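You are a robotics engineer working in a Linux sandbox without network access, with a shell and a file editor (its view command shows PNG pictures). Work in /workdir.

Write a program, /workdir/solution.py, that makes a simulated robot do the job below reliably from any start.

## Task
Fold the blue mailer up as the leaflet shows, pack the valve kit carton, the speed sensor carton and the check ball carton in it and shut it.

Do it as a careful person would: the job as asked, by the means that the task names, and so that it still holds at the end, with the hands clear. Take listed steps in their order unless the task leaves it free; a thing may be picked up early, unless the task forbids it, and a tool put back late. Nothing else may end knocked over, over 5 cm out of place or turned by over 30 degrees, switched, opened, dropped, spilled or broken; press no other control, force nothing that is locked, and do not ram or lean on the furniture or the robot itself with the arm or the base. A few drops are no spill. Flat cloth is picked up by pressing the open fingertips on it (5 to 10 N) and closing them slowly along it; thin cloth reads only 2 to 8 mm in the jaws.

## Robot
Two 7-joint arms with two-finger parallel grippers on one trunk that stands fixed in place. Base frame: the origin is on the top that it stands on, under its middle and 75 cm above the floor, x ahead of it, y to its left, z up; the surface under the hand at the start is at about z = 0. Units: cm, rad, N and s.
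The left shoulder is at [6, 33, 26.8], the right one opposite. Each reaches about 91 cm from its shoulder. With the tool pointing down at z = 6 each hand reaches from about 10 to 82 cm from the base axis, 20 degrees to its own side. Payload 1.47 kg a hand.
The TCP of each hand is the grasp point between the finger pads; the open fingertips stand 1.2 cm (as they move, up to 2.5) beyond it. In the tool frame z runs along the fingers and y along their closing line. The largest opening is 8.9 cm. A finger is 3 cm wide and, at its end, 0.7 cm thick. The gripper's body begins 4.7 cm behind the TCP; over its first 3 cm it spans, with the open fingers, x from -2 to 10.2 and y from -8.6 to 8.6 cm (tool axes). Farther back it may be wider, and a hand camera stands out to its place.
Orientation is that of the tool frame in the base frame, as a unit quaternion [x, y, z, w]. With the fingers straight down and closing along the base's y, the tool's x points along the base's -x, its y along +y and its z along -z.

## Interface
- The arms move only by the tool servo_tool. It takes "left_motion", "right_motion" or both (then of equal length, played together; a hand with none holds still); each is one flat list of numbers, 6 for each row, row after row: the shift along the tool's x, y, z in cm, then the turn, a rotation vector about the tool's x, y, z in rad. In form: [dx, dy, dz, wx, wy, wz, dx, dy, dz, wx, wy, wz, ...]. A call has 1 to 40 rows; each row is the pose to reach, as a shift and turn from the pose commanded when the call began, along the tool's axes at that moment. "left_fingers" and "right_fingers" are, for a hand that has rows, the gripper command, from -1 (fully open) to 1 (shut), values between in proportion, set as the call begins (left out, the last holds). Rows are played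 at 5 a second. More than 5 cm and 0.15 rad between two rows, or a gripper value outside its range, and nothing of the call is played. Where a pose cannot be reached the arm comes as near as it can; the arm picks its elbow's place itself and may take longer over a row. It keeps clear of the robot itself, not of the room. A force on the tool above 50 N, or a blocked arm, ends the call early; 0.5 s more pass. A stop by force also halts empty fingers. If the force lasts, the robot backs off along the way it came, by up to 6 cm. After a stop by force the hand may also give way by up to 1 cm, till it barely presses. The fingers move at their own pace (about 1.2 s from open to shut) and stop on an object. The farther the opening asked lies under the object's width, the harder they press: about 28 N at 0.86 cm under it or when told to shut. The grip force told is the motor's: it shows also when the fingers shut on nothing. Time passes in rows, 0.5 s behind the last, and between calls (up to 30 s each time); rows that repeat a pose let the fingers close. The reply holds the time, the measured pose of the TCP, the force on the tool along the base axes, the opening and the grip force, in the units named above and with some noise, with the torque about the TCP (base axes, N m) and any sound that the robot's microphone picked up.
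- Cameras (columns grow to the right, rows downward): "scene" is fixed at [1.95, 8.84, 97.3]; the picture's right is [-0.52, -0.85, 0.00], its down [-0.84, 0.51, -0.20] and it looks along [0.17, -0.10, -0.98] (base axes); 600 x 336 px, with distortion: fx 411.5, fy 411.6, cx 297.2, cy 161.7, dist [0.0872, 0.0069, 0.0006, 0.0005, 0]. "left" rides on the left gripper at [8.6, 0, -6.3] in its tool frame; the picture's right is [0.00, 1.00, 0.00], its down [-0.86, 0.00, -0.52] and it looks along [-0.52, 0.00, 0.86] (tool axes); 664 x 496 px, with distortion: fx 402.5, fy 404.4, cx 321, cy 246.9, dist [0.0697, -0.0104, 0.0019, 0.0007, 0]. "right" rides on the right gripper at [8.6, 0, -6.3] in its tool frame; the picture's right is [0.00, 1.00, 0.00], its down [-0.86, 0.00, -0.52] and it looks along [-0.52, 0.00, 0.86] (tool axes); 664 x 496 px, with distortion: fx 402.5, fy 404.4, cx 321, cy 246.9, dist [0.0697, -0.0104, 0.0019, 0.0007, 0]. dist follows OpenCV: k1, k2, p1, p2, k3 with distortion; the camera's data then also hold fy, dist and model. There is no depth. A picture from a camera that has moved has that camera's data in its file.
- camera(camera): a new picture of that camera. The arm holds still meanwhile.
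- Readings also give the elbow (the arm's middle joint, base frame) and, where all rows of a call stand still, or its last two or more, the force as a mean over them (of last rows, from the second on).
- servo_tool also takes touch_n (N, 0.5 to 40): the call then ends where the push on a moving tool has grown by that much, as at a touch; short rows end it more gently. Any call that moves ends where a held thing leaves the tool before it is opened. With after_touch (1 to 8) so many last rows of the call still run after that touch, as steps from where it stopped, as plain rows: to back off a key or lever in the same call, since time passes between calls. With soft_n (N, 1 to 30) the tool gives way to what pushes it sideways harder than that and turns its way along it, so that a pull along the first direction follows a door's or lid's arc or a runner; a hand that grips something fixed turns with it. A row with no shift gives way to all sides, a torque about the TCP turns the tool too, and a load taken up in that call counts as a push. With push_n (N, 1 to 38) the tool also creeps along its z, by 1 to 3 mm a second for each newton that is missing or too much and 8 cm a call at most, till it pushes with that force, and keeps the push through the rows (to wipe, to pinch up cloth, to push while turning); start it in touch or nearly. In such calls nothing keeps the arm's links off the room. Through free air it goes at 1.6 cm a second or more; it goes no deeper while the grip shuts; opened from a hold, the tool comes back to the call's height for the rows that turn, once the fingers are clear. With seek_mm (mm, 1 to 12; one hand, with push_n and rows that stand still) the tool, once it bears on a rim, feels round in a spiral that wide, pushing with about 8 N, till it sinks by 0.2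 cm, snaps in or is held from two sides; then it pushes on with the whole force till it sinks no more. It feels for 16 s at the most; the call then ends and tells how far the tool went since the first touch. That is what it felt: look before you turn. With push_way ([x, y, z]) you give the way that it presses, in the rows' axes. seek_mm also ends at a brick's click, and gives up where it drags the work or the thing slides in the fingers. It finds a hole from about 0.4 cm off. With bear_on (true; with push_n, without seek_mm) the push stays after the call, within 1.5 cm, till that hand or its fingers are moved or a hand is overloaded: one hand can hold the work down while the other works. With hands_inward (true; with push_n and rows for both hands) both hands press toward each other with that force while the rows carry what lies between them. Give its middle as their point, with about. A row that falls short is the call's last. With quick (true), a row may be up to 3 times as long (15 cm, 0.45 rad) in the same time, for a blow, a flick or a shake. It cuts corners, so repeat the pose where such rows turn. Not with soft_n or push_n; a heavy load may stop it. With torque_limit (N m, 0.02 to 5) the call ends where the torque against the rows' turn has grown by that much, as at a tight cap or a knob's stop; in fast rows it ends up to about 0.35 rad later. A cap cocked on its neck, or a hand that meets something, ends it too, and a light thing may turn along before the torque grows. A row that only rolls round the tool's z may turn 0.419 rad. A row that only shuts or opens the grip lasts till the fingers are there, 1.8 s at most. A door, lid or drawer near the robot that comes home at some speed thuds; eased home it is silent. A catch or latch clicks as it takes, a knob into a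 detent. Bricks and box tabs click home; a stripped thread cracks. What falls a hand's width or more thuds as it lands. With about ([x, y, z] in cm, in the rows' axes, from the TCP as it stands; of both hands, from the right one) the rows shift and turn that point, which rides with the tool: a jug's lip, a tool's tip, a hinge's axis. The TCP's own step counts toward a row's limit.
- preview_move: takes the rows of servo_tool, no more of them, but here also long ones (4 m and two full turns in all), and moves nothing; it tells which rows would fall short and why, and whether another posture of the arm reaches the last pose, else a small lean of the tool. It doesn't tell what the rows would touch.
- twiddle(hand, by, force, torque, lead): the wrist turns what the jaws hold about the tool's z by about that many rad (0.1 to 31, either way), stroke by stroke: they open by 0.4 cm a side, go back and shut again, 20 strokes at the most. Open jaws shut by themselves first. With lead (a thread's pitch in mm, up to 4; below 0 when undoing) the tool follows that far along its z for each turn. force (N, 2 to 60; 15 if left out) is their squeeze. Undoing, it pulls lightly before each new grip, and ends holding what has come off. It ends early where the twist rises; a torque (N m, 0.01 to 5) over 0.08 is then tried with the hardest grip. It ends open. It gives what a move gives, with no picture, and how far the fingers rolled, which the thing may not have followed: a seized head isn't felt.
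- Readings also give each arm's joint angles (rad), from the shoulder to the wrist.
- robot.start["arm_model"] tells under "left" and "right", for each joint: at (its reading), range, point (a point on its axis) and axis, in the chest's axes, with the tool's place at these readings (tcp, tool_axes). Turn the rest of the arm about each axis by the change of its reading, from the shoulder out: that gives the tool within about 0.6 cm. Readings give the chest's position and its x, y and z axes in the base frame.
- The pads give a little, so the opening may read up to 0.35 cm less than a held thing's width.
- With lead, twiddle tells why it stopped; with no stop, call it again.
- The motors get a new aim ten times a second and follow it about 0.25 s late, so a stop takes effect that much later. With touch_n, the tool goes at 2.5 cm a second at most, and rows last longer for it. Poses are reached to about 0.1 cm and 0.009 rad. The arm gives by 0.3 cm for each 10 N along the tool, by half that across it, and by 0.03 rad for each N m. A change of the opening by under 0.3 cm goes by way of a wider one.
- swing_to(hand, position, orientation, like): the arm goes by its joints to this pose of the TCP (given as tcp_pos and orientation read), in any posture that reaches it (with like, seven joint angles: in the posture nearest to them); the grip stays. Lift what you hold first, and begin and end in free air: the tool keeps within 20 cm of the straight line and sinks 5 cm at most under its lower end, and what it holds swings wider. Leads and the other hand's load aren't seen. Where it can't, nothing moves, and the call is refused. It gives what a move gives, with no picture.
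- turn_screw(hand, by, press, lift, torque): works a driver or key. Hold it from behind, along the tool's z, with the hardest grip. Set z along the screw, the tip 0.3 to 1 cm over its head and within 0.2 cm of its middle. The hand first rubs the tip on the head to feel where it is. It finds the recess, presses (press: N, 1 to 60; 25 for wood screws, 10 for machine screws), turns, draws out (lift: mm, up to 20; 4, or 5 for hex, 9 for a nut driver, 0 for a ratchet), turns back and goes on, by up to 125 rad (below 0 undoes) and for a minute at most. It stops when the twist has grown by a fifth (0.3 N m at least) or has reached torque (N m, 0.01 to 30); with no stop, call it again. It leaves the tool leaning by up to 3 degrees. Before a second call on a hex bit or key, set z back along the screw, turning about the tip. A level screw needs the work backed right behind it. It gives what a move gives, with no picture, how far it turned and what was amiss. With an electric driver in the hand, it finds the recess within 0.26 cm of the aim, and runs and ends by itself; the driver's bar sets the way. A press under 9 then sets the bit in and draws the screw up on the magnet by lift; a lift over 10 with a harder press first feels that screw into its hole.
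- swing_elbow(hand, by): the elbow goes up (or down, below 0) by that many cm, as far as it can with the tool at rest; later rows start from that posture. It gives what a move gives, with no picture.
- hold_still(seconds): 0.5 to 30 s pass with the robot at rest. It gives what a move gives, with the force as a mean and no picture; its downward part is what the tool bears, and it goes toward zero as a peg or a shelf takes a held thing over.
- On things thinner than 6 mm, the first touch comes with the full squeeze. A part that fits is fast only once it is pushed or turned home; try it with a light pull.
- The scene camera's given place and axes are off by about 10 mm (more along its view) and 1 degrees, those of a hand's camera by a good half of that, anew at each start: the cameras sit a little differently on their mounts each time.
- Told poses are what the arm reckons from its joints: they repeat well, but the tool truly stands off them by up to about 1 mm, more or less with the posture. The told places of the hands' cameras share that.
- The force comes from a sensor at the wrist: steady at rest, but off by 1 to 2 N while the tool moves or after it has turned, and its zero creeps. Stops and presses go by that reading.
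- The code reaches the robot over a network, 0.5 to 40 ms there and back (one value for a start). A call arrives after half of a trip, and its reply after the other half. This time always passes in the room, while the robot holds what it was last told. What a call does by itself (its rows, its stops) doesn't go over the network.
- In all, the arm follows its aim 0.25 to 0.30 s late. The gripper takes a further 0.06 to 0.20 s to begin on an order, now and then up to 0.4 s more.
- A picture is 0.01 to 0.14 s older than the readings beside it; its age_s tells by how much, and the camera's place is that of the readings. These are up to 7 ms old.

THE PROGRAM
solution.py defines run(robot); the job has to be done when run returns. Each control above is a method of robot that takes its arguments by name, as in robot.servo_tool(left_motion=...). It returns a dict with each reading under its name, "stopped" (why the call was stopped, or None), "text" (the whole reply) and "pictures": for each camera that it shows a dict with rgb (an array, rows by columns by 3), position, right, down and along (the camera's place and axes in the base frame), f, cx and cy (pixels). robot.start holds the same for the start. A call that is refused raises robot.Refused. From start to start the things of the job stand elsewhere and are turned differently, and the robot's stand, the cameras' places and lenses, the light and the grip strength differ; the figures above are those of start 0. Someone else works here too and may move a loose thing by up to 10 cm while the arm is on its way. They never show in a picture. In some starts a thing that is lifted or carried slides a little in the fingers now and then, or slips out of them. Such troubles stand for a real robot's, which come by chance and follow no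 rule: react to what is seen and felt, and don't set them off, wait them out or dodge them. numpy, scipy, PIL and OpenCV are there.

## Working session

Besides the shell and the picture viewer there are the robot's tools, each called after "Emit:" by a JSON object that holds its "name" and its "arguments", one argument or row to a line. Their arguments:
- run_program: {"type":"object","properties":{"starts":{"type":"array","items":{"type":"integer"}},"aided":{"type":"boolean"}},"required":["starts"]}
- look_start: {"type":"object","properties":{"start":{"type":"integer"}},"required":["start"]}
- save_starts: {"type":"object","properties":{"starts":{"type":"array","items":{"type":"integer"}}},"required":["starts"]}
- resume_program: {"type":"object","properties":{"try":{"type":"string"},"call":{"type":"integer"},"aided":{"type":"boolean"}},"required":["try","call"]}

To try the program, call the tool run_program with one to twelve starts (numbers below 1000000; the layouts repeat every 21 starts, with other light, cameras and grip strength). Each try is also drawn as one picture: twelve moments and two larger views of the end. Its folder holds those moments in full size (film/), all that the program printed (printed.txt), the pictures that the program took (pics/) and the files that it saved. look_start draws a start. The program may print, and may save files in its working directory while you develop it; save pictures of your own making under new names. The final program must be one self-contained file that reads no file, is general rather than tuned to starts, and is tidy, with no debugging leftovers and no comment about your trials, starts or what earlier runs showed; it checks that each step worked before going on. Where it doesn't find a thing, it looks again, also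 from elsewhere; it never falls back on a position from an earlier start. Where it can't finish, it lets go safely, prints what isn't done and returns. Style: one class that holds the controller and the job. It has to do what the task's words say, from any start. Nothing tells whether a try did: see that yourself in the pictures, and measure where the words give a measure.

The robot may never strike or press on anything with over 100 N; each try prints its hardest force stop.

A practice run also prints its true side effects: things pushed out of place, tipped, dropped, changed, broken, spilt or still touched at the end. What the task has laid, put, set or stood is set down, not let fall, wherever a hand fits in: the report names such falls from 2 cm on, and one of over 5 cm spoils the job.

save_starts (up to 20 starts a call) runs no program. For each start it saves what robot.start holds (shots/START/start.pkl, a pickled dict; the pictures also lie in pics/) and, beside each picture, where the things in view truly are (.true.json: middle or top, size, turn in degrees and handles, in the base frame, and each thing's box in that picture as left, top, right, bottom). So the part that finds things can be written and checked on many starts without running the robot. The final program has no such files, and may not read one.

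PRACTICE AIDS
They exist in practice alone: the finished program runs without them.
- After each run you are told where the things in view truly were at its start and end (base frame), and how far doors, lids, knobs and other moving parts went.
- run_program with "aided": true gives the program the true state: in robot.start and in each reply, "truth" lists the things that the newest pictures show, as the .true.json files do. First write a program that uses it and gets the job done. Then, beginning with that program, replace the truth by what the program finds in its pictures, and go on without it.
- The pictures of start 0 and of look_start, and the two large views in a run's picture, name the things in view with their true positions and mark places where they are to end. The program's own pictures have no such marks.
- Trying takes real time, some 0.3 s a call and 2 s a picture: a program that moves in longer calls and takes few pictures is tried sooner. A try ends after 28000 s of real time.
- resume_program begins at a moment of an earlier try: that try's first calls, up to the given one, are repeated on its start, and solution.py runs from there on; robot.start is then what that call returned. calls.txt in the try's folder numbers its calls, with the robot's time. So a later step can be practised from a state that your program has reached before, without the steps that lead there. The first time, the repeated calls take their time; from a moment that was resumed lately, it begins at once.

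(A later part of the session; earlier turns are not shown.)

```bash
cd /workdir && cat src/e_fold.py
```

```text
    # ---------------------------------------------------------------- the flat blank

    def survey(self):
        """Find the blank and the cartons, from as many places as it takes."""
        for hand in sorted(SIDE, key=lambda hand: -SIDE[hand] * self.aim[hand][0][1]):
            self.settle_posture(hand)
        views, found = [], False
        for x, y, z, camera in SURVEY * 2:
            self.travel_both({hand: (vec(x, y * s, z), tool(camera * s)) for hand, s in SIDE.items()}, gap=0)
            views += [self.picture(hand) for hand in SIDE]
            if len(views) > 2:
                found = found or self.calibrate(views[-4:])
                if found and self.note_cartons(views) == set(CARTONS):
                    return
        raise Trouble('the mailer or a carton is not to be found')

    def clear_table(self):
        for _ in range(7):
            if not self.in_the_way():
                return
            self.park(self.in_the_way()[0])
        raise Trouble('a carton stays in the way')

    def carry_blank(self, x, y):
        """Slide the blank, held by its flap's two edges between the hands, to where its end can be worked on."""
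        def both(v, z):
            return {hand: self.at((24.2, s * v, z), SIDEWAYS[hand]) for hand, s in SIDE.items()}

        def move(v, z, step):
            self.play({hand: self.path(hand, [pose], step) for hand, pose in both(v, z).items()})

        self.travel_both({hand: (point - (4, 0, 0), axes) for hand, (point, axes) in both(13, 17).items()}, gap=0)
        if not self.locate([self.picture(hand) for hand in SIDE], {}):
            raise Trouble('the blank is not to be found')
        move(10.6, 6, 3)
        move(10.6, .6, 2)
        for hand in SIDE:
            self.by(hand, 0, 0, -1.2, step=.08, touch_n=2)
            self.lift(hand, .13)
        self.play({hand: self.path(hand, [self.moved(hand, (0, -1.55 * s, 0))], .3) for hand, s in SIDE.items()})
        grips = {hand: self.local(self.aim[hand][0]) for hand in SIDE}
        paths = {hand: [] for hand in SIDE}
        start = vec(self.state['x'], self.state['y'], self.state['yaw'])
        drawn_back = vec(min(x, start[0]), *start[1:])
        for a, b in ((start, drawn_back), (drawn_back, vec(x, y, 0))):
            for place in np.linspace(a, b, int(np.linalg.norm((b - a) * (1, 1, .5)) + 2))[1:]:
                frame = turn(0, 0, place[2])
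                for hand in SIDE:
                    paths[hand].append((vec(*place[:2], 0) + frame @ grips[hand], frame @ SIDEWAYS[hand]))
        try:
            self.play(paths)
        except Trouble as trouble:
            print(f'The blank was not slid all the way: {trouble}')
        left, right = self.aim['left'][0], self.aim['right'][0]
        yaw = bearing(*(left - right)[:2]) - 90
        centre = (left + right)[:2] / 2 - 24.2 * vec(*polar(yaw))
        self.state.update(x=centre[0], y=centre[1], yaw=yaw)
        move(10.4, .4, 1)
        move(12, 14, 3)

    def lay_out_blank(self):
        """Bring the blank to its working place and calibrate the cameras on it there."""
        for _ in range(3):
            self.clear_table()
            self.carry_blank(8, 5)
            views = []
            for x, z, camera in ((24, 17, -150), (28, 20, 0), (24, 19, 90)):
                self.travel_both({hand: (vec(x, 5 + 13 * s, z), tool(camera * s)) for hand, s in SIDE.items()})
                views += [self.picture(hand) for hand in SIDE]
            if not self.calibrate(views) and not self.locate(views[-2:], {}):
                self.survey()
            self.note_cartons(views)
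            off = vec(self.state['x'] - 8, self.state['y'] - 5, self.state['yaw'])
            if all(abs(off) < (1.2, 2.5, 5)):
                self.clear_table()
                return
        raise Trouble('the blank could not be brought to its working place')

    def raise_flap(self):
        """Lift the flap by its edge with the left hand's outer pad: a flat flap first part of the way, after
        which it stays up enough to get under it. Returns whether the edge stayed on the pad."""
        axes, length, flat = tool(90, 2.5, 0), 5.6, self.state['flap'] < 6
        self.go('left', *(self.at((28.4, 4.2, z), axes, WIDE, 1) for z in (8, .9)), gap=WIDE)
        self.lift('left', -1.5, step=.15, touch_n=2)
        if flat:
            self.push('left', 9, (-1, 0, 0), 6)
        else:
            self.by('left', -.8, 0, 0)
        (start, turned), frame = self.aim['left'], self.frame()[1]

        def pad(u, z):
            return start + frame @ vec(u, 0, z), turned

        def edge(angle, rest, press):
            (c, s), (c0, s0) = polar(angle), polar(rest)
            return pad((length - press) * c - length * c0, max(0, (length - press) * min(s, .84) - length * s0))

        if flat:
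            angles = (1.5, 3, *range(5, 24, 2), 26, 29, 32, 36)
            self.go('left', *(edge(angle, 0, np.interp(angle, (0, 4, 36), (0, .22, .5))) for angle in angles))
            if self.load('left') < 4:
                return False
            self.go('left', pad(-.2, 3.3), pad(1, 3.3), pad(1, 1.5), pad(1, .4), step=3)
        self.go('left', pad(.4, .05), *(edge(angle, 7, .4) for angle in (7, 9, 12, 16, 20, 25, *range(30, 90, 6), 88)))
        return True

    def take_flap(self):
        """Raise the flap while the right hand holds the lid down, and pinch it upright."""
        for _ in range(6):
            for hand, point in (('right', (15.5, -9, 14)), ('left', (21, 12, 14))):
                self.travel(hand, self.at(point, SIDEWAYS[hand]))
                self.unwind(hand)
            self.look('left', creases={'flap': (0, 60)})
            self.hold_down('right', (15.5, -2.6), tool(-90, 23, -90), 8, 26, .4)
            held = self.raise_flap()
            if held:
                self.trace('left', [(17.86, 4.2, 3), (17.86, 4.2, 2.5)], SIDEWAYS['left'], WIDE)
                self.trace('left', [(22.2 - gap / 2, 4.2, 1.3) for gap in (8, 6.5, 5, 3.5, 2, .5, 0)], SIDEWAYS['left'], gap=0)
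                held = self.pinch('left')
            self.go('right', self.moved('right', (0, 0, 1.5)), self.moved('right', (0, -3, 6)))
            if held:
                self.state['flap'] = 89.
                return
            self.grip('left', WIDE)
            self.lift('left', 9)
            self.state['flap'] = 10.
        raise Trouble('the flap could not be lifted')

    def swing_lid(self, angles, base_angles=None):
        """Swing the flap in the left hand about the back wall's crease; with base_angles the base rises too."""
        v = self.local(self.aim['left'][0])[1] if not self.state['back'] else self.flap_grip
        self.flap_grip, poses = v, []
        for angle, base in zip(angles, base_angles or itertools.repeat(0)):
            axes = tool(90, np.interp(angle + base, (70, 115), (0, 15)), 180)
            u, z = 10.8 * vec(*polar(base)) + 16.85 * vec(*polar(angle + base))
            poses.append(self.at(vec(u - 5.4, v, z + HALF_CARD) - 1.15 * axes[:, 2], axes))
        self.go('left', *poses)
        self.state.update(back=angle - 1, lid=2., flap=88 - angle)

    def break_creases(self):
        """With the flap in hand, bend the back wall's crease, and the front wall's by lifting the base off it."""
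        right = SIDEWAYS['right']
        self.slide('left', 16, 4)
        self.look('right', (8, -12, 15), right)
        self.hold_down('right', (3, -20.3), tool(-90, 12, 0), 0, 15)
        self.swing_lid([*range(5, 96, 5), *range(90, 44, -7)])
        self.lift('right', 6)
        self.slide('left', 25, 0)
        self.look('right', (-3, -16, 15), right)
        self.hold_down('right', (-8.4, -6), right, 0, 15)
        for bases in ([*range(5, 61, 5), *range(55, 29, -5)], range(25, -1, -5)):
            self.swing_lid([48 - base / 3 for base in bases], bases)
            if bases[-1]:
                self.lift('right', 8)
        self.state['front'] = 26.
        self.look('right', (-3, -16, 15), right, {'front': (0, 40)})
        if self.state['front'] < 14:
            raise Trouble('the front wall stays flat')
        self.slide('left', 24.6, 1)
        self.look('right')
        self.hold_down('right', (0, -20.3), right, 8, 26)
        self.swing_lid([*range(55, 134, 6), *range(126, 59, -6)])
        self.grip('left', 4, 3)
        self.lift('left', 7)
        self.state.update(back=56., flap=5., lid=1.)

    # ---------------------------------------------------------------- the tray

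    def fold_front_wall(self):
        """Plough the front wall up and far over, so that it springs back to upright."""
        def wall(angle):
            (c, s), radius = polar(angle), np.interp(angle, (60, 100), (6.4, 5.8))
            height = min(radius * s - HALF_CARD * c, 6.4 * s - np.interp(angle, (50, 80, 110), (1.7, 1.2, 0)))
            return -6.9 - radius * c - HALF_CARD * s, -5, HALF_CARD + max(height, .5)

        axes = tool(0)
        self.trace('left', [(4, 10, 26), (-2, 15, 19)], SIDEWAYS['left'], step=3, gap=0)
        self.look('left', creases={'front': (10, 50), 'back': (40, 70)})
        for _ in range(3):
            self.go('left', self.at((-10, 3, 21), tool(45)), self.at((-12, -5, 16), axes), step=3)
            self.trace('left', [(-13.9, -5, 8), (-13.9, -5, wall(20)[2])], axes, step=3)
            self.trace('left', map(wall, range(20, 138, 6)), axes)
            self.trace('left', map(wall, np.arange(138, 175, 1.2)), axes, touch_n=33)
            self.by('left', -.6, 0, 1.6)
            self.trace('left', [*map(wall, range(130, 79, -10)), (-9, -5, 12)], axes)
            self.state.update({'front': 89., 'left front ear': -27., 'right front ear': -27.})
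            self.go('left', self.at((-7, 4, 19), tool(45)), step=3)
            self.look('left', (-2, 15, 19), SIDEWAYS['left'],
                      {'front': (20, 100), 'left front ear': (-50, 0), 'right front ear': (-50, 0)})
            if self.state['front'] > 74:
                return
        raise Trouble('the front wall does not stay up')

    def fold_back_wall(self):
        """Push lid and back wall far over, so that the wall springs back to upright."""
        def wall(angle, radius, lean):
            c, s = polar(angle)
            return self.at((6.1 + radius * c + HALF_CARD * s, -5, HALF_CARD + radius * s - HALF_CARD * c), tool(90, lean, 0))

        for _ in range(3):
            self.trace('left', [(3, 10, 25), (20.3, -5, 25), (20.3, -5, 16.5)], tool(90, 5, 0), step=3)
            self.go('left', *itertools.starmap(wall, (
                (54, 20.5, 10), (68, 19, 15), (85, 18, 15), (100, 17, 15), (115, 16, 10),
                (130, 15, 5), (130, 10, 5), (130, 5.8, 5), (137, 5.8, 0))))
            self.go('left', *(wall(angle, 5.8, 0) for angle in np.arange(138, 175, 1.2)), touch_n=33)
            self.by('left', .6, 0, 1.6)
            self.go('left', *itertools.starmap(wall, ((132, 5.8, 5), (130, 15, 10), (115, 16, 15), (100, 17, 15), (80, 18, 15))),
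                    self.at((10, 1, 26), tool(90, 10, 0)), self.at((2, 14, 26), SIDEWAYS['left']))
            self.state.update({'back': 83., 'front': 85., 'left back ear': -13., 'right back ear': -13.})
            self.look('left', (-1, 17, 19), SIDEWAYS['left'],
                      {'back': (50, 100), 'left back ear': (-40, 0), 'right back ear': (-40, 0)})
            if self.state['back'] > 72:
                self.lift('right', 11)
                return
        raise Trouble('the back wall does not stay up')

    def take_front_wall(self, hand):
        """Pinch the front wall near the hand's own end, to hold and move the mailer by."""
        s = SIDE[hand]
        for _ in range(3):
            self.look(hand, (-3, 13 * s, 15), SIDEWAYS[hand])
            self.trace(hand, [(-5.7, 6.3 * s, 11), (-5.7, 6.3 * s, 7.5)], SIDEWAYS[hand], gap=4.5, step=3)
            if not self.trace(hand, [(-5.45, 6.3 * s, 2.5)], SIDEWAYS[hand], step=.5, touch_n=6) and self.pinch(hand):
                self.state['front'] = 90.
                return
            self.let_go(hand)
        raise Trouble('the front wall could not be gripped')

    def let_go(self, hand, outwards=0.):
        self.grip(hand, 3, 3)
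        self.by(hand, -outwards, 0, 9)

    def fold_ear(self, hand, end, far):
        """Sweep an ear inwards with the shut fingers, to the angle far. end is 1 at the back, -1 at the front."""
        s = SIDE[hand]
        axes, height = (tool(90 * s, 34, 108 * s), 2.6) if end > 0 else (SIDEWAYS[hand], 3.2)

        def corner(u, v, z, axes=axes):
            return self.at(vec(u * end, v * s, z) + 1.5 * axes[:, 0], axes)

        def ear(angle):
            (c, n), radius = polar(angle), np.interp(angle, (0, 60, 110), (3.2, 3.6, 4.2))
            return corner(5.4 - radius * n + HALF_CARD * c + .7 * np.clip(2 * c, -1, 1), 9 + radius * c + HALF_CARD * n, height)

        if end > 0:
            way_in = [corner(8, 19, 10, SIDEWAYS[hand]), corner(10.5, 16, 5, tool(90 * s, 17, 85 * s)),
                      corner(10.5, 14, 3, tool(90 * s, 34, 95 * s))]
            way_out = [corner(1.5, 15, 5, tool(90 * s, 30, 85 * s)), corner(0, 18, 7, tool(90 * s, 15, 70 * s))]
        else:
            way_in, way_out = [corner(10.5, 11.6, 9)], [corner(1.5, 17, 9)]
        self.go(hand, *way_in, corner(10.5, 11.6, height), gap=0, step=3)
        self.go(hand, *map(ear, (*range(0, far, 10), far)), step=1)
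        self.go(hand, ear(110), ear(90), corner(1.5, 13, 3.5), *way_out)

    def fold_ears(self, hand):
        """Fold the two ears on the hand's side while the other hand holds the front wall."""
        s, holder = SIDE[hand], OTHER[hand]
        if hand == 'right':
            self.let_go(hand)
        self.trace(hand, [(-2, 20 * s, 15)], SIDEWAYS[hand], step=3, gap=0)
        self.take_front_wall(holder)
        self.slide(holder, 25, -5 * s)
        self.look(hand, (-1, 17 * s, 14), SIDEWAYS[hand])
        for end, name, far in ((1, hand + ' back ear', 156), (-1, hand + ' front ear', 152)):
            for more in (0, 4, 8):
                self.fold_ear(hand, end, far + more)
                self.state[name] = 76.
                self.look(hand, (-1, 15 * s, 14), SIDEWAYS[hand], {name: (20, 100)})
                if self.state[name] > 68:
                    break
            else:
                raise Trouble(f'the {name} does not stay folded')

    def raise_side(self, hand):
        """Roll the mailer, which the other hand grips, over the hand's side wall, so that this stands off the table."""
        s, holder = SIDE[hand], OTHER[hand]
        self.trace(hand, [(0, 19 * s, 18)], self.frame()[1].T @ self.aim[hand][1], step=3)
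        self.travel(hand, (vec(26, 47 * s, 34), SIDEWAYS[hand]))
        self.slide(holder, 29, -5 * s)
        self.pivot(holder, (0, 9.3 * s, 0), (-s, 0, 0), [*range(4, 65, 4), *range(60, -1, -4)])
        self.state[hand + ' outer'] = 23.

    def side_pose(self, hand, out, z, gap):
        """The pose with the pad of the finger nearer to the middle at this distance out from it."""
        return self.at((0, SIDE[hand] * (out + gap / 2), z), FORWARD, gap)

    def look_at_side(self, hand, creases):
        self.travel(hand, self.at((-1, 19 * SIDE[hand], 17), FORWARD))
        self.look(hand, creases={hand + ' outer': (0, 45), **creases})
        if self.state[hand + ' outer'] < 9:
            raise Trouble(f'the {hand} side wall stays flat')

    def plough_side(self, hand):
        """Raise the whole side panel to upright with the back of the inner finger."""
        def panel(angle):
            c, s = polar(angle)
            height = 13 * s - np.interp(angle, (30, 70), (1.5, 1.2))
            return self.side_pose(hand, 10 + 13 * c + HALF_CARD * s, max(.6, height), 5.8)

        rest = self.state[hand + ' outer']
        out, z = 13 * vec(*polar(rest)) + (10, -1.3)
        z = max(z, .6)
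        self.go(hand, self.side_pose(hand, out + 1.5, z + 6, 5.8), self.side_pose(hand, out + 1.5, z, 5.8), gap=5.8)
        self.go(hand, self.side_pose(hand, out + .2, z, 5.8), *map(panel, np.arange(rest + 3, 90, 5)), panel(90), step=1)
        self.state.update({hand + ' outer': 88., hand + ' strip': 6., hand + ' inner': 6.})

    def tuck_side(self, hand):
        """Fold the inner wall over the ears and down, squeeze it home and press its tabs into their slots."""
        def at(out, z, gap=5.8):
            return self.side_pose(hand, out, z, gap)

        def over(angle):
            (c, s), (c2, s2) = polar(angle), polar(angle / 2)
            return at(10 - .68 * s2 - 4.6 * s + HALF_CARD * c, 6.5 + .68 * c2 + 4.6 * c + HALF_CARD * s)

        self.go(hand, *map(over, range(10, 91, 10)))
        self.go(hand, at(4.6, 6), at(4.4, 5.3), at(4.3, 4.5), step=.5)
        self.go(hand, at(5.05, 4.5, 4.3), gap=4.3)
        self.heard = ''
        for presses in (((0, 10), (0, 20)), ((2.2, 22), (-2.2, 22)), ((0, 28),)):
            self.grip(hand, 4.3, 2)
            self.go(hand, at(5.2, 2.6, 4.3), at(6, 1.5, 4.3), at(6.85, 1.2, 4.3), step=.5)
            self.go(hand, at(8.5, 1.2, 1), gap=0)
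            self.pinch(hand)
            self.grip(hand, 3)
            self.go(hand, at(7.5, 8, 3))
            self.grip(hand, 0, 3)
            for u, force in presses:
                self.trace(hand, [(u, 8.9 * SIDE[hand], 7.4)], FORWARD)
                self.lift(hand, -1.8, step=.2, touch_n=force)
                self.lift(hand, 1.5)
                if self.heard.count('click') > 1:
                    angles = {'outer': 90., 'strip': 82., 'inner': 98., 'front ear': 90., 'back ear': 90.}
                    self.state.update({f'{hand} {name}': angle for name, angle in angles.items()})
                    self.locked.update(f'{hand} {name}' for name in angles)
                    return
            self.go(hand, at(5.6, 8.5, 4.3), gap=4.3)
            self.grip(hand, 4.3, 2)
            self.go(hand, at(5.6, 5, 4.3), step=.5)
        raise Trouble(f'the tabs of the {hand} side wall did not click home')

    def fold_first_side(self):
        """The right side. Its inner wall only fits between front and back wall if both stand just short of upright."""
        self.raise_side('right')
        self.grip('left', 2.5, 3)
        self.pinch('left')
        self.look_at_side('right', {'back': (60, 92)})
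        front = np.clip(self.state['back'] + 2, 70, 88)
        self.pivot('left', (-5.4, 0, HALF_CARD), (0, -1, 0), np.linspace(0, 90 - front, 6)[1:])
        self.let_go('left', 1.5)
        self.state['front'] = front
        self.trace('left', [(-1, 16, 17)], SIDEWAYS['left'], step=3)
        self.travel('left', self.at((0, 16, 17), FORWARD))
        self.look('left', (-2, 9, 14), FORWARD, {'front': (60, 92), 'back': (60, 92)})
        self.trace('left', [(.4, 9, 9), (.4, 9, 1.9)], FORWARD, gap=5)
        if not self.pinch('left', high=.8):
            raise Trouble('the left ears could not be gripped')
        self.look('right')
        lean = 86 - (self.state['front'] + self.state['back']) / 2
        self.plough_side('right')
        # Pressed down, the two ears in the left hand pull their walls upright.
        self.by('left', 0, 0, -np.clip(.25 + lean / 10.6, 0, 1.6), step=.15)
        self.state.update(front=87., back=85.)
        self.tuck_side('right')

    def fold_second_side(self):
        """The left side, with the right hand holding the finished wall."""
        self.go('right', self.side_pose('right', 7, 9, 4), gap=4)
        self.go('right', self.side_pose('right', 7, 3, 4))
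        if not self.pinch('right', .7, 1.25):
            raise Trouble('the right side wall could not be gripped')
        self.let_go('left')
        self.state.update({'left front ear': 78., 'left back ear': 74.})
        self.raise_side('left')
        self.look_at_side('left', {})
        self.plough_side('left')
        self.tuck_side('left')
        self.go('left', self.at((0, 12, 13), FORWARD), self.at((1, 24, 18), tool(180)), step=3)
        self.slide('right', 25, 0)
        self.let_go('right')
        self.look('right', (-2, -2, 14), PACKING)
        self.go('right', self.at((-2, -14, 14), PACKING), self.at((1.5, -22, 17), tool(180)), step=3)

    # ---------------------------------------------------------------- the lid

    def on_lid(self, u):
        """Where the lid's middle line is now, as u and z, at this u of the flat blank."""
        return self.local(self.place(self.state, [list(PANELS).index('lid')], vec(u, 0, 0)[None])[0])[::2]

    def fold_wing(self, hand):
        """Fold a wing over from the side and squeeze it flat on the lid. The hand keeps hold."""
        s = SIDE[hand]
        axes = tool(90 * s, 60, 90 * s)

        def at(u, v, gap=6.):
            return self.at((self.on_lid(17.3)[0] + u + gap / 2, s * (v + .75), 11), axes, gap)

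        def wing(angle):
            c, n = polar(angle)
            return at(HALF_CARD * c - 3.2 * n + .35 + .35 * np.clip(4 * c, -1, 1), 8.2 + 3.2 * c + HALF_CARD * n)

        for _ in range(4):
            creases = {hand + ' wing': (0, 70)} if self.state[hand + ' wing'] else {'lid': (-6, 18)}
            self.trace(hand, [(-2, 17 * s, 20)], SIDEWAYS[hand], gap=0, step=3)
            self.look(hand, (-2, 13 * s, 20), SIDEWAYS[hand], creases)
            self.trace(hand, [(-1, 20 * s, 20), (6, 22 * s, 16)], SIDEWAYS[hand], gap=6, step=3)
            self.go(hand, at(2.2, 16), at(2.2, 11.4))
            self.state.update(back=91., lid=np.clip(self.state['lid'] + 2, 2, 8))     # the sweep takes up their play
            self.go(hand, *map(wing, range(0, 91, 10)))
            self.go(hand, *map(wing, (100, 110, 120)), at(-2.8, 5), step=.5)
            self.play({hand: [at(-.45, 4.8, .6)] * 6}, {hand: 0})
            if .5 < self.gap(hand) < 1.1:
                self.state.update({hand + ' wing': 172., 'lid': self.state['lid'] - 2})
                return
            self.leave_wing(hand)
            self.state[hand + ' wing'] = 20.
        raise Trouble(f'the {hand} wing could not be folded')

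    def leave_wing(self, hand):
        s = SIDE[hand]
        self.grip(hand, 6)
        self.go(hand, self.moved(hand, (-.5, 3 * s, 0)), self.moved(hand, (-1.5, 11 * s, 0)),
                self.at((0, 21 * s, 17), SIDEWAYS[hand]))
        self.state[hand + ' wing'] = 101.

    def fold_wings_and_flap(self):
        """Fold both wings; then, while the right hand still holds its wing and the lid, the flap."""
        self.travel_both({hand: self.at((0, 20 * s, 18), SIDEWAYS[hand]) for hand, s in SIDE.items()})
        for hand in SIDE:
            self.take_front_wall(OTHER[hand])
            self.fold_wing(hand)
            self.let_go(OTHER[hand])
            if hand == 'left':
                self.trace('right', [(-3, -17, 14)], SIDEWAYS['right'], step=3)
                self.leave_wing(hand)
        crease = self.on_lid(20)[0]

        def flap(angle):
            c, s = polar(angle)
            return crease + 2.65 - 3.8 * s + HALF_CARD * c + .35 * np.clip(4 * c, -1, 1), 0, 16.9 + 3.8 * c + HALF_CARD * s

        self.trace('left', [(-4, 8, 25), (10.5, 0, 25), (10.5, 0, 20.8)], SIDEWAYS['left'], 4.6, gap=4.6, step=3)
        self.trace('left', map(flap, np.linspace(0, 105, 13)), SIDEWAYS['left'], 4.6)
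        self.leave_wing('right')
        self.state.update(flap=100., lid=8.)
        self.look('right', (0, -22, 19), SIDEWAYS['right'], {'lid': (0, 20)})

    def on_lid_and_flap(self, angle, lean, gap=5.7, flap=None):
        """The left hand's pose with one fingertip on the lid and the other bending the flap to a given angle."""
        behind = 5.1
        if flap:
            c, s = polar(angle - lean)
            behind = gap * s + (gap * c - .3) * np.tan(np.radians(flap - 90)) - HALF_CARD
        (c, s), radius = polar(angle), 10.46 - behind
        crease = np.interp(angle, (0, 20), (5.7, 5.35))
        return self.at((crease - radius * s + HALF_CARD * c, 0, 6.45 + radius * c + HALF_CARD * s), tool(90, lean, 180), gap, 1)

    def shut_lid(self):
        """Bring the lid down with the flap held bent, so that it goes inside the front wall."""
        lid = self.on_lid_and_flap
        for attempt in range(3):
            self.go('right', self.at((0, -14, 14), tool(-90, 16, -90), 6), step=3)
            self.hold_down('right', (0, -10.35), tool(-90, 16, -90), 6, 15, 6.5)
            if attempt:
                angle = min(self.state['lid'] + self.state['back'] - 90, 45)
                poses = [lid(angle, 0, flap=flap) for flap in np.linspace(max(self.state['flap'], 55), 110, 8)]
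                self.go('left', (poses[0][0] + (0, 0, 6), poses[0][1]), gap=5.7, step=3)
                self.go('left', *poses, step=1)
            else:
                self.go('left', *(lid(angle, 0, 4.6, 106) for angle in range(5, 36, 5)), step=1)
                self.go('left', *(lid(angle, 0, flap=110) for angle in (35, 35, 40)), gap=5.7)
            for flap in (115, 119, 123):
                self.go('left', lid(44, 0, flap=flap), step=.5)
                if not self.go('left', *(lid(angle, angle - 45, flap=flap) for angle in range(45, 64, 3)), step=.5, touch_n=7):
                    self.go('left', *(lid(angle, lean) for angle, lean in ((67, 13), (72, 7), (80, 0), (86, -8))), step=.5)
                    self.lift('left', -1.5, step=.2, touch_n=8)
                    break
            self.go('left', self.moved('left', (0, 0, 3)), self.moved('left', (0, 2, 12)))
            self.go('right', self.moved('right', (0, 0, 2)), self.at((0, -22, 17), SIDEWAYS['right']))
            self.state.update(lid=90., flap=89., back=90.)
            self.look('left', (-3, 11, 21), SIDEWAYS['left'], {'lid': (20, 92), 'flap': (40, 100)})
            if self.state['lid'] + self.state['back'] > 174:
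                return
        raise Trouble('the lid does not stay shut')

    # ---------------------------------------------------------------- the job

    def steps(self):
        return [
            ('find the things', self.survey),
            ('lay the blank out', self.lay_out_blank),
            ('lift the flap', self.take_flap),
            ('break the creases', self.break_creases),
            ('fold the front wall', self.fold_front_wall),
            ('fold the back wall', self.fold_back_wall),
            ('fold the left ears', lambda: self.fold_ears('left')),
            ('fold the right ears', lambda: self.fold_ears('right')),
            ('fold the right side wall', self.fold_first_side),
            ('fold the left side wall', self.fold_second_side),
            ('pack the valve kit carton', lambda: self.pack('valve kit', 5.15)),
            ('pack the speed sensor carton', lambda: self.pack('speed sensor', -5.05)),
            ('pack the check ball carton', lambda: self.pack('check ball', .1)),
            ('fold the wings and the flap', self.fold_wings_and_flap),
            ('shut the lid', self.shut_lid)]

    def withdraw(self):
        """Let go of everything and take the hands clear."""
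        for hand in SIDE:
            try:
                self.aim[hand] = self.pose(hand)
                self.grip(hand, max(3., min(self.gap(hand) + 1, WIDE)))
                self.lift(hand, max(0, 28 - self.aim[hand][0][2]))
            except (Trouble, self.robot.Refused) as trouble:
                print(f'The {hand} hand could not be taken clear: {trouble}')

    def run(self):
        steps = self.steps()
        for k, (name, step) in enumerate(steps):
            try:
                step()
            except (Trouble, self.robot.Refused) as trouble:
                print(f'Stopped: {trouble}. Not done: {", ".join(name for name, _ in steps[k:])}.')
                break
        self.withdraw()


def run(robot):
    MailerJob(robot).run()
```

```bash
cd /workdir && sed -n 246,258p src/c_see.py; cat dev/wrap.py; cat dev/full.py; cat dev/b; cat dev/e.py; cat tmp/t6.py; cat tmp/t5.py
```

```text
            return {}
        red, green, blue = np.moveaxis(np.log(colour / np.median(colour[brown], 0)), 2, 0)
        reds = (red - green > .45) & (red > -1.3)
        yellows = (blue - green < -.55) & (red - green < .2) & (green > -.7)
        pales = (blue - green > .22) & (view['blueness'] < .2) & (blue > -.3)
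        blues = view['blueness'] > .2
        ground = (brown & ~reds & ~yellows & ~pales) | blues
        found = {}
        for mask in (reds, yellows, pales, reds | yellows | pales, yellows | pales | (green > .3)):
            mask = cv2.morphologyEx(mask.astype(np.uint8), cv2.MORPH_CLOSE, np.ones((5, 5), np.uint8))
            mask = cv2.morphologyEx(mask, cv2.MORPH_OPEN, np.ones((3, 3), np.uint8))
            for contour in cv2.findContours(mask, cv2.RETR_EXTERNAL, cv2.CHAIN_APPROX_SIMPLE)[0]:
                hull = cv2.convexHull(contour)


# ---- dev wrapper
import json as _json, sys as _sys, time as _time, traceback as _tb
np.set_printoptions(precision=2, suppress=True, linewidth=220)
_log = open('log.txt', 'w')
def log(*a): print(*a, file=_log, flush=True)
def _short(n):
    n = n.replace('blue mailer ', '').replace('tuck ', '').replace('lid wing', 'wing').replace('wall top', 'strip').replace(' wall', '').replace(' carton', '')
    return n
class Spy:
    def __init__(s, robot): s.r = robot; s.start = robot.start; s.Refused = robot.Refused; s.n = 0; s.T = {}; s.job = None; s.fresh = []
    def __getattr__(s, name):
        f = getattr(s.r, name)
        def call(**kw):
            s.n += 1
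            r = f(**kw)
            t = r.get('truth')
            if name == 'camera':
                s.fresh = []
                if t:
                    t = t['things'] if isinstance(t, dict) else t
                    for x in t: s.T[_short(x['name'])] = x; s.fresh.append(_short(x['name']))
                _json.dump({'truth': t, 'state': {k: float(v) for k, v in s.job.state.items()}}, open('t%03d.json' % s.n, 'w'))
            elif name in ('servo_tool', 'swing_to'):
                fr = _sys._getframe(1); names = []
                while fr:
                    if fr.f_code.co_name not in ('play', 'go', 'by', 'run', '<module>') and 'self' in fr.f_locals and isinstance(fr.f_locals['self'], MailerJob): names.append('%s:%d' % (fr.f_code.co_name, fr.f_lineno))
                    fr = fr.f_back
                o, M = s.job.frame()
                for h in SIDE:
                    if h + '_motion' not in kw and kw.get('hand') != h: continue
                    p = vec(*r[h + '_tcp_pos']); R = Rotation.from_quat(r[h + '_orientation']).as_matrix(); g = r[h + '_finger_gap']
                    err = ''
                    if h + '_motion' in kw:
                        a, A = s.job.aim[h]; m = kw[h + '_motion'][-6:]; e = np.linalg.norm(a + A @ m[:3] - p)
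                        er = np.degrees(np.linalg.norm(Rotation.from_matrix(R.T @ A @ Rotation.from_rotvec(m[3:]).as_matrix()).as_rotvec()))
                        if (e > .35 or er > 2) and not r['stopped'] and 'push_n' not in kw: err = 'ERR %.1f/%.0f J%s' % (e, er, vec(*r[h + '_joint angles']))
                    extra = [l[:160] for l in r['text'].split('\n') if not l.startswith(('stop', 't:', 'left_', 'right_', 'chest', 'left joints', 'right joints', 'truth'))]
                    log(' ', s.n, '<'.join(names[:2]), h[0], np.round(M.T @ (p + R @ fingertip(g) - o), 2), 'F', np.round(M.T @ vec(*r[h + '_ft_force']), 0), 'g', g, err,
                        ('J%s' % np.round(vec(*r[h + '_joint angles']), 1)) if names and names[0].startswith(('travel', 'settle', 'look')) else '',
                        (r['stopped'] or '').replace('the force on the tool changed by as much as', 'TOUCH')[:110], *extra)
            return r
        return call
_PIV = {'flap': (22.16, 0), 'lid': (11.7, 0), 'back': (5.4, 0), 'front': (-5.4, 0)}
for _h, _s in SIDE.items():
    _PIV.update({_h + ' outer': (0, 9.3 * _s), _h + ' inner': (0, 16.32 * _s), _h + ' strip': (0, 15.64 * _s), _h + ' wing': (16.78, 8.2 * _s), _h + ' back ear': (8.62, 9 * _s), _h + ' front ear': (-8.62, 9 * _s)})
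def _ab(n): return n.replace('left ', 'L').replace('right ', 'R').replace('front ear', 'fe').replace('back ear', 'be')
class Dev(MailerJob):
    scene = False
    def __init__(s, robot):
        spy = Spy(robot); spy.job = s; MailerJob.__init__(s, spy); s.fresh = set()
    def picture(s, hand):
        v = MailerJob.picture(s, hand); s.fresh |= set(s.robot.fresh); return v
    peek = ('fold_wing', 'fold_wings_and_flap', 'shut_lid')
    def play(s, *a, **k):
        r = MailerJob.play(s, *a, **k); fr = _sys._getframe(1)
        while fr.f_code.co_name in ('play', 'go', 'by', 'trace', 'grip', 'pinch', 'lift', 'push'): fr = fr.f_back
        if fr.f_code.co_name in s.peek and s.robot.T:
            s.robot.camera(camera='scene'); T = s.robot.T
            b = T.get('blue mailer') if 'blue mailer' in s.robot.fresh else None
            log('      ~', b and (b['centre'], b['yaw']), ', '.join('%s %.0f' % (_ab(n), T[n]['now']) for n in s.robot.fresh if n in ('lid', 'flap', 'back', 'front', 'left wing', 'right wing')))
        return r
    def report(s, tag, views, ok):
        T = s.robot.T; st = s.state; e = []; a = []
        if s.scene and T: s.robot.r.camera  # noqa
        for n in list(PANELS)[1:]:
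            t = T.get(n) if n in s.fresh else None
            if t and n in ('front', 'back') or t and n.endswith('outer') or t and not st['back']:
                e.append(s.local(s.place(st, [list(PANELS).index(n)], vec(*_PIV[n], 0)[None])[0]) - s.local(vec(*t['pivot'])))
            if st[n] or (t and abs(t['now']) > 3): a.append('%s %.0f%s%s' % (_ab(n), st[n], '/%.0f' % t['now'] if t else '', '' if s.seen.get(n, 0) > 3 else '?'))
        log('*', s.robot.n, tag, 'OK' if ok else 'FAILED', s.agreement(views, st).sum(1).astype(int), vec(st['x'], st['y'], st['yaw']), 'err', np.mean(e, 0)[:2] if e else '', ', '.join(a)); s.fresh = set()
    def locate(s, views, creases):
        ok = MailerJob.locate(s, views, creases); s.report('locate', views, ok); return ok
    def calibrate(s, views):
        ok = MailerJob.calibrate(s, views); s.report('calibrate %s' % vec(*(s.state[n] for h in SIDE for n in MOUNT[h])), views, ok); return ok
    def note_cartons(s, views):
        r = MailerJob.note_cartons(s, views); T = s.robot.T
        log('*', s.robot.n, 'cartons', *['%s %s %.0f m%.2f%s %s' % (n[:5], c['place'], c['yaw'], c['misfit'], ' SIDE' * int(c['size'][2] > 2), 'e%.1f z%.1f' % (np.linalg.norm(c['place'] - T[n]['centre'][:2]), T[n]['centre'][2]) if n in T else '') for n, c in s.cartons.items() if n in r]); return r
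    def steps(s):
        def wrapped(k, name, f):
            def g():
                log('=====', k, name, 'call', s.robot.n, 't', s.last['t'], _time.strftime('%T'))
                pickle.dump({k: getattr(s, k) for k in ('state', 'cartons', 'packed', 'seen', 'aim', 'locked')} | {'n': s.robot.n + s.n0}, open('step%02d.pkl' % k, 'wb'))
                try: f()
                except BaseException as e: log('!!!!!', repr(e), _tb.format_exc() if not isinstance(e, Trouble) else ''); raise
            return name, g
        return [wrapped(k, *x) for k, x in enumerate(MailerJob.steps(s))][s.first:s.stop]
    first, stop, n0 = 0, None, 0
import pickle
def run(robot):
    j = Dev(robot); j.run(); log('end', j.last['t'], _time.strftime('%T'))
#!/bin/bash
# dev/b            -> final solution.py ; dev/b dev [file] -> with logging wrapper and run() from file/stdin
cd /workdir
if [ -z "$1" ]; then cat src/*.py > solution.py; else cat src/*.py dev/wrap.py > solution.py; if [ -n "$2" ]; then cat $2 >> solution.py; else cat >> solution.py; fi; fi
python3 -m py_compile solution.py
"""edit helper: from e import R; R('file', old, new)"""
import glob
def R(f, old, new, count=1):
    p = glob.glob('/workdir/src/%s*.py' % f)[0] if len(f) == 1 else '/workdir/' + f
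    s = open(p).read(); assert s.count(old) == count, (f, s.count(old), old[:70]); open(p, 'w').write(s.replace(old, new))
import sys; sys.path.insert(0,'/workdir/tmp')
from t5 import *
def lock(j):
    j.locked={h+' '+n for h in ('left','right') for n in ('outer','strip','inner','front ear','back ear') if j.state[h+' inner']>60}
    for n in j.locked: j.state[n]={'strip':82,'inner':98}.get(n.split(' ',1)[1],90)
def t(run,call,creases,**kw):
    j=job(); v=pic(j,run,call); j.state=dict(v['state'],**kw); lock(j); t0=time.time()
    ok=j.locate([v],creases); a=j.agreement([v],j.state)
    print(run,call,ok,a.sum(1),'%.1fs'%(time.time()-t0),np.array([j.state[k] for k in ('x','y','yaw')]),' '.join('%s %.0f/%s'%(n,j.state[n],v['T'].get(n,{}).get('now','-')) for n in P.CREASES if (n in creases or n in('lid','back') or abs(j.state[n]-v['state'][n])>6)), {n:int(c) for n,c in zip(P.PANELS,a[1]) if c>2})
    return draw(j,v,j.state,.7)
if __name__=='__main__':
    F={'front':(20,100),'left front ear':(-50,0),'right front ear':(-50,0)}; W={'lid':(-6,18),'back':(81,93)}; L={'lid':(20,92),'flap':(40,100)}
    ims=[t('070_start44',143,F),t('070_start45',108,F),t('070_start49',112,F),t('070_start51',242,{}),t('070_start50',383,W),t('070_start50',417,L),t('070_start51',371,L),t('070_start50',336,W),t('070_start51',304,W),t('070_start51',337,W),t('070_start50',385,W),t('070_start50',360,{'left wing':(0,70)})]
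    sheet(ims[:9],3)
import sys; sys.path.insert(0,'/workdir/dev')
from off import *
def pic(j,run,call):
    ts=sorted(glob.glob('/workdir/runs/%s/t[0-9]*.json'%run))
    allp=sorted(f for f in glob.glob('/workdir/runs/%s/pics/*.png'%run) if '/000_' not in f)
    k=[int(os.path.basename(t)[1:-5]) for t in ts].index(int(call))
    j.robot.pic=load(allp[k]); v=j.picture('left' if 'left' in os.path.basename(allp[k]) else 'right'); v['file']=allp[k]
    d=json.load(open(ts[k])); v['state']=d['state']; v['T']={short(x['name']): x for x in d['truth'] or []}
    return v
if __name__=='__main__':
    j=job(); sheet([cv2.resize(pic(j,*a.split(':'))['rgb'],None,fx=.7,fy=.7) for a in sys.argv[1:]],3)
```

```bash
cd /workdir && dev/c 071 55 8 200 | head -70
```

```text
===== 8 fold the right side wall call 187 t 378.0 15:22:28
 188 trace r [0.05 -18.94 17.99] F [0 0 0] g 0.0 
 189 travel r [0.42 -52.1 31.61] F [0 1 0] g 0.0 
 190 slide l [-1.26 6.15 2.55] F [-2 0 5] g 0.29 
 191 pivot l [-5.11 5.57 3.52] F [-6 0 29] g 0.29 ERR 1.2/2 
 192 grip l [-5.08 5.59 3.49] F [0 0 0] g 2.49 ERR 1.2/2 
 193 grip l [-5.06 5.58 3.55] F [0 0 1] g 0.29 
 194 travel r [-0.03 -20.51 17.67] F [0 0 1] g 0.0 
 195 travel r [-0.97 -19.04 17.02] F [0 0 1] g 0.0 
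* 196 locate OK [98 3] [29.4 4.89 0.09] err [0 -0.01] front 91/90, back 74/74?, lid 10/13?, flap 5?, Lfe 81/77?, Lbe 74/73?, Lwing 0/11?, Rfe 80/78, Rbe 73, Router 15
 197 pivot l [-6.29 5.69 3.37] F [2 1 24] g 0.29 
 198 grip l [-6.32 5.68 3.36] F [0 0 0] g 2.99 
 199 let_go l [-7.91 6.41 11.33] F [0 0 0] g 2.99 ERR 1.3/2 
 200 trace l [-1.11 16.18 16.67] F [0 0 0] g 2.99 ERR 0.4/1 
 201 travel l [-0.07 15.9 16.94] F [0 0 0] g 2.99 
 202 travel l [-0.03 15.89 16.97] F [0 0 0] g 2.99 
 203 look l [-1.94 8.79 14.14] F [0 0 0] g 2.99 
* 204 locate OK [80 10] [29.34 5.06 0.05] err [0.04 0.16] front 81/76, back 75?, lid 10/13?, flap 5/1?, Lfe 81/77?, Lbe 76/73, Lwing 0/11?, Rfe 80?, Rbe 73?, Router 15?
 205 trace l [0.22 8.88 1.98] F [0 0 0] g 4.99 
 206 grip l [0.21 8.86 1.89] F [0 -1 2] g 0.35 
* 207 locate OK [86 1] [29.73 4.32 2.4] err [-0.07 -0.08] front 76/75?, back 74/73?, lid 9/13?, flap 5?, Lfe 81/83?, Lbe 76/84?, Lwing 0/11?, Rfe 80, Rbe 73?, Router 16
 208 plough_side r [-0.04 -26.91 2.3] F [0 0 1] g 5.77 
 209 plough_side r [0.03 -13 11.77] F [-1 -1 1] g 5.71 
 210 fold_first_side l [0.22 9.55 0.84] F [-2 2 10] g 0.32 ERR 0.4/1 
 211 tuck_side r [0.19 -7.87 7.33] F [1 -6 7] g 5.77 
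 212 tuck_side r [0.51 -7.06 5.61] F [-3 -19 29] g 5.77 ERR 1.2/5 
 213 tuck_side r [0.46 -7.09 5.42] F [-1 -17 23] g 4.32 ERR 1.0/5 
 214 grip r [0.47 -7.09 5.42] F [-1 -16 22] g 4.32 ERR 1.0/5 
 215 tuck_side r [0.03 -8.72 1.43] F [-1 5 4] g 4.41 
 216 tuck_side r [0.06 -8.84 1.52] F [0 1 8] g 2.03 ERR 0.4/1 
 217 grip r [0.05 -9.05 1.46] F [0 -2 10] g 0.93 
 218 grip r [0.02 -9.04 1.48] F [0 0 1] g 3.04 
 219 tuck_side r [-0.04 -8.99 7.74] F [-1 -1 0] g 3.04 
 220 grip r [-0.05 -8.99 7.78] F [-1 0 0] g 0.0 
 221 trace r [0.01 -8.82 7.39] F [-1 0 0] g 0.0 
 222 lift r [0.03 -8.73 6.84] F [-1 2 1] g 0.0 STOP8 TOUCH heard: click, click
 223 lift r [0.03 -8.9 8.28] F [0 0 0] g 0.0 
```

```bash
cd /workdir && ls runs/071_start55 runs/071_start55/film; dev/c 071 55 7 200 | tail -22; for s in 53 54 56 57 58 59 60 61 62 43 46; do dev/c 071 $s 8 200 | grep -E "pivot|locate" | head -3 | cut -c1-170; done
```

```text
runs/071_start55:
calls.txt
film
film.png
log.txt
pics
printed.txt
solution.py
step00.pkl
step01.pkl
step02.pkl
step03.pkl
step04.pkl
step05.pkl
step06.pkl
step07.pkl
step08.pkl
step09.pkl
t006.json
t007.json
t009.json
t010.json
t013.json
t022.json
t024.json
t033.json
t035.json
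t044.json
t046.json
t047.json
t059.json
t060.json
t062.json
t063.json
t065.json
t066.json
t069.json
t088.json
t103.json
t111.json
t119.json
t121.json
t129.json
t138.json
t145.json
t150.json
t156.json
t161.json
t166.json
t171.json
t177.json
t182.json
t187.json
t196.json
t204.json
t207.json

runs/071_start55/film:
00_0s.png
01_24s.png
02_49s.png
03_72s.png
04_96s.png
05_125s.png
06_156s.png
07_195s.png
08_248s.png
09_313s.png
10_393s.png
11_476s.png
===== 7 fold the right ears call 166 t 339.4 15:21:22
 167 grip r [-5.41 -6.21 2.48] F [0 0 0] g 2.99 
 168 let_go r [-5.37 -6.27 11.45] F [0 0 0] g 2.99 
 169 trace r [-1.97 -19.93 15.05] F [0 0 0] g 0.0 
 170 look l [-2.95 12.99 15.06] F [0 0 0] g 0.0 
* 171 locate OK [112 6] [24.95 -5.05 0.02] err [0.05 -0.05] front 84, back 73?, lid 13/13?, flap 5/1?, Lfe 81/78, Lbe 74/74, Lwing 0/11, Rfe -11/-10?, Rbe -11
 172 trace l [-5.64 6.25 7.74] F [0 0 0] g 4.52 
 173 trace l [-5.48 6.13 2.72] F [0 0 0] g 4.52 
 174 grip l [-5.46 6.13 2.6] F [0 0 0] g 0.29 
 175 slide l [-5.52 16.13 2.55] F [0 -1 2] g 0.29 
 176 look r [-1.02 -16.94 14.02] F [0 0 0] g 0.0 
* 177 locate OK [104 12] [24.95 5.09 0.61] err [0.08 -0.01] front 91/91, back 72/71?, lid 12/13?, flap 5?, Lfe 81/78?, Lbe 74/74?, Lwing 0/11?, Rfe -10/-10, Rbe -10
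 178 fold_ear r [10.48 -12.82 1.79] F [0 0 0] g 0.0 
 179 fold_ear r [2.91 -6.52 1.81] F [0 0 0] g 0.0 
 180 fold_ear r [0.04 -19.48 6.58] F [0 0 0] g 0.0 
 181 look r [-0.97 -15.01 14.03] F [0 0 0] g 0.0 
* 182 locate OK [98 12] [24.87 5.1 0.86] err [-0.01 0.03] front 91/91, back 75/75?, lid 12?, flap 5?, Lfe 81/78?, Lbe 74/74?, Lwing 0/11?, Rfe -10/-10, Rbe 74/73
 183 fold_ear r [-10.61 -13.1 3.25] F [0 0 0] g 0.0 
 184 fold_ear r [-2.61 -6.84 3.23] F [1 -1 0] g 0.0 
 185 fold_ear r [-1.5 -18.44 9.01] F [0 0 0] g 0.0 
 186 look r [-0.93 -15.01 13.99] F [0 0 0] g 0.0 
* 187 locate OK [105 9] [24.87 5.1 0.8] err [-0.01 0] front 91/91, back 76/75?, lid 11?, flap 5?, Lfe 81/78?, Lbe 74/74?, Lwing 0/11?, Rfe 80/78, Rbe 74/73
 192 pivot l [-5.38 6.17 2.52] F [0 0 1] g 0.29 
* 197 locate OK [87 13] [29.03 5.05 -0.19] err [0.04 -0.01] front 91/90, back 75/74?, lid -1?, flap 5?, Lfe 75/76?, Lbe 77/77?, Rfe 81/80, Rbe 73, Router 17
 198 pivot l [-6 6.16 2.42] F [0 0 1] g 0.29 
 151 pivot l [-5.28 6.08 2.53] F [-1 0 3] g 0.29 
* 156 locate OK [82 6] [29.12 5 -0.25] err [0.1 -0.06] front 91/90, back 77/74?, lid -1/0?, flap 5?, Lfe 77/77?, Lbe 75/75?, Rfe 82/80, Rbe 73, Router 18
 157 pivot l [-5.96 6.09 2.46] F [0 0 0] g 0.29 
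 163 pivot l [-5.28 6.17 2.38] F [0 0 1] g 0.28 
* 168 locate OK [79 13] [29.21 5.07 -0.17] err [0.12 0] front 91/90, back 76/74?, lid -1/0?, flap 5?, Lfe 77/77?, Lbe 73/74?, Rfe 80/79, Rbe 74, Router 17
 169 pivot l [-6.03 6.12 2.3] F [0 0 0] g 0.28 
 164 pivot l [-5.31 5.54 3.56] F [-6 -2 30] g 0.29 ERR 1.3/2 
* 169 locate OK [94 3] [29.31 4.8 -0.15] err [0.22 -0.07] front 90/89, back 75/74?, lid -2/0?, flap 5?, Lfe 77/77?, Lbe 76/77?, Rfe 77/76, Rbe 74, Router 16
 170 pivot l [-6.39 5.71 3.37] F [-2 3 29] g 0.32 
 152 pivot l [-5.32 6.06 2.54] F [0 -1 3] g 0.27 
* 157 locate OK [91 13] [29.09 4.97 -0.15] err [0.07 -0.1] front 91/90, back 75/73?, lid -1?, flap 5?, Lfe 76/77?, Lbe 77/77?, Rfe 81/80, Rbe 73, Router 17
 158 pivot l [-5.97 6.09 2.42] F [0 0 0] g 0.27 
 163 pivot l [-5.43 5.93 2.51] F [0 0 0] g 0.29 
* 168 locate OK [96 3] [29.06 5.08 -0.08] err [0.07 0.01] front 90/90, back 74/74?, lid -2?, flap 5?, Lfe 76/77?, Lbe 76/76?, Rfe 80/78, Rbe 74, Router 17
 169 pivot l [-6.05 5.82 2.43] F [0 0 2] g 0.29 
 164 pivot l [-5.19 5.38 3.7] F [-9 -5 30] g 0.28 ERR 1.2/1 
* 169 locate OK [89 3] [29.29 4.69 0.3] err [0.07 -0.01] front 91/90, back 74/73?, lid -2/0?, flap 5?, Lfe 79/79?, Lbe 75/75?, Rfe 81/79, Rbe 73, Router 15
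 170 pivot l [-6.27 5.68 3.57] F [-3 0 26] g 0.28 
 164 pivot l [-5.35 6.19 2.44] F [-1 -1 4] g 0.28 
* 169 locate OK [92 2] [29.17 5.06 0.12] err [0.1 -0.01] front 91/90, back 75/74?, lid -2?, flap 5?, Lfe 78/78?, Lbe 74/74?, Rfe 80/79, Rbe 73, Router 17
 170 pivot l [-6.06 6.16 2.34] F [0 0 3] g 0.28 
 181 pivot l [-5.33 6.11 2.4] F [0 -1 6] g 0.27 
* 186 locate OK [89 4] [29.04 5.06 0.09] err [-0.07 -0.04] front 90/89, back 75/74?, lid -2?, flap 5?, Lfe 77/77?, Lbe 74/74?, Rfe 81/79, Rbe 74, Router 19
 187 pivot l [-5.88 6.12 2.31] F [1 0 4] g 0.27 
 166 pivot l [-5.31 6.09 2.39] F [0 -1 3] g 0.29 
* 171 locate OK [90 4] [29.08 4.98 -0.25] err [0.09 -0.12] front 91/90, back 75/74?, lid -2?, flap 5?, Lfe 77/78?, Lbe 75/76?, Rfe 82/80, Rbe 73, Router 17
 172 pivot l [-5.92 6.14 2.27] F [0 0 0] g 0.29 
 176 pivot l [-5.31 6.12 2.45] F [-1 -1 6] g 0.28 
* 181 locate OK [96 1] [29.09 5.04 -0.15] err [0 -0.06] front 91/90, back 74/74?, lid -2?, flap 5?, Lfe 76/77?, Lbe 75/75?, Rfe 81/80, Rbe 72, Router 19
 182 pivot l [-5.99 6.14 2.35] F [-1 -1 3] g 0.28 
```

```bash
cd /workdir && python3 tmp/t5.py 071_start55:196 071_start55:204 071_start55:207; cat runs/071_start55/printed.txt | head
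```

```text
Stopped: stopped in row 2 (right hand): the force on the tool passed its limit at 50 N (the readings are from after the stop); the commanded pose is now the measured one. Not done: fold the left side wall, pack the valve kit carton, pack the speed sensor carton, pack the check ball carton, fold the wings and the flap, shut the lid.
```

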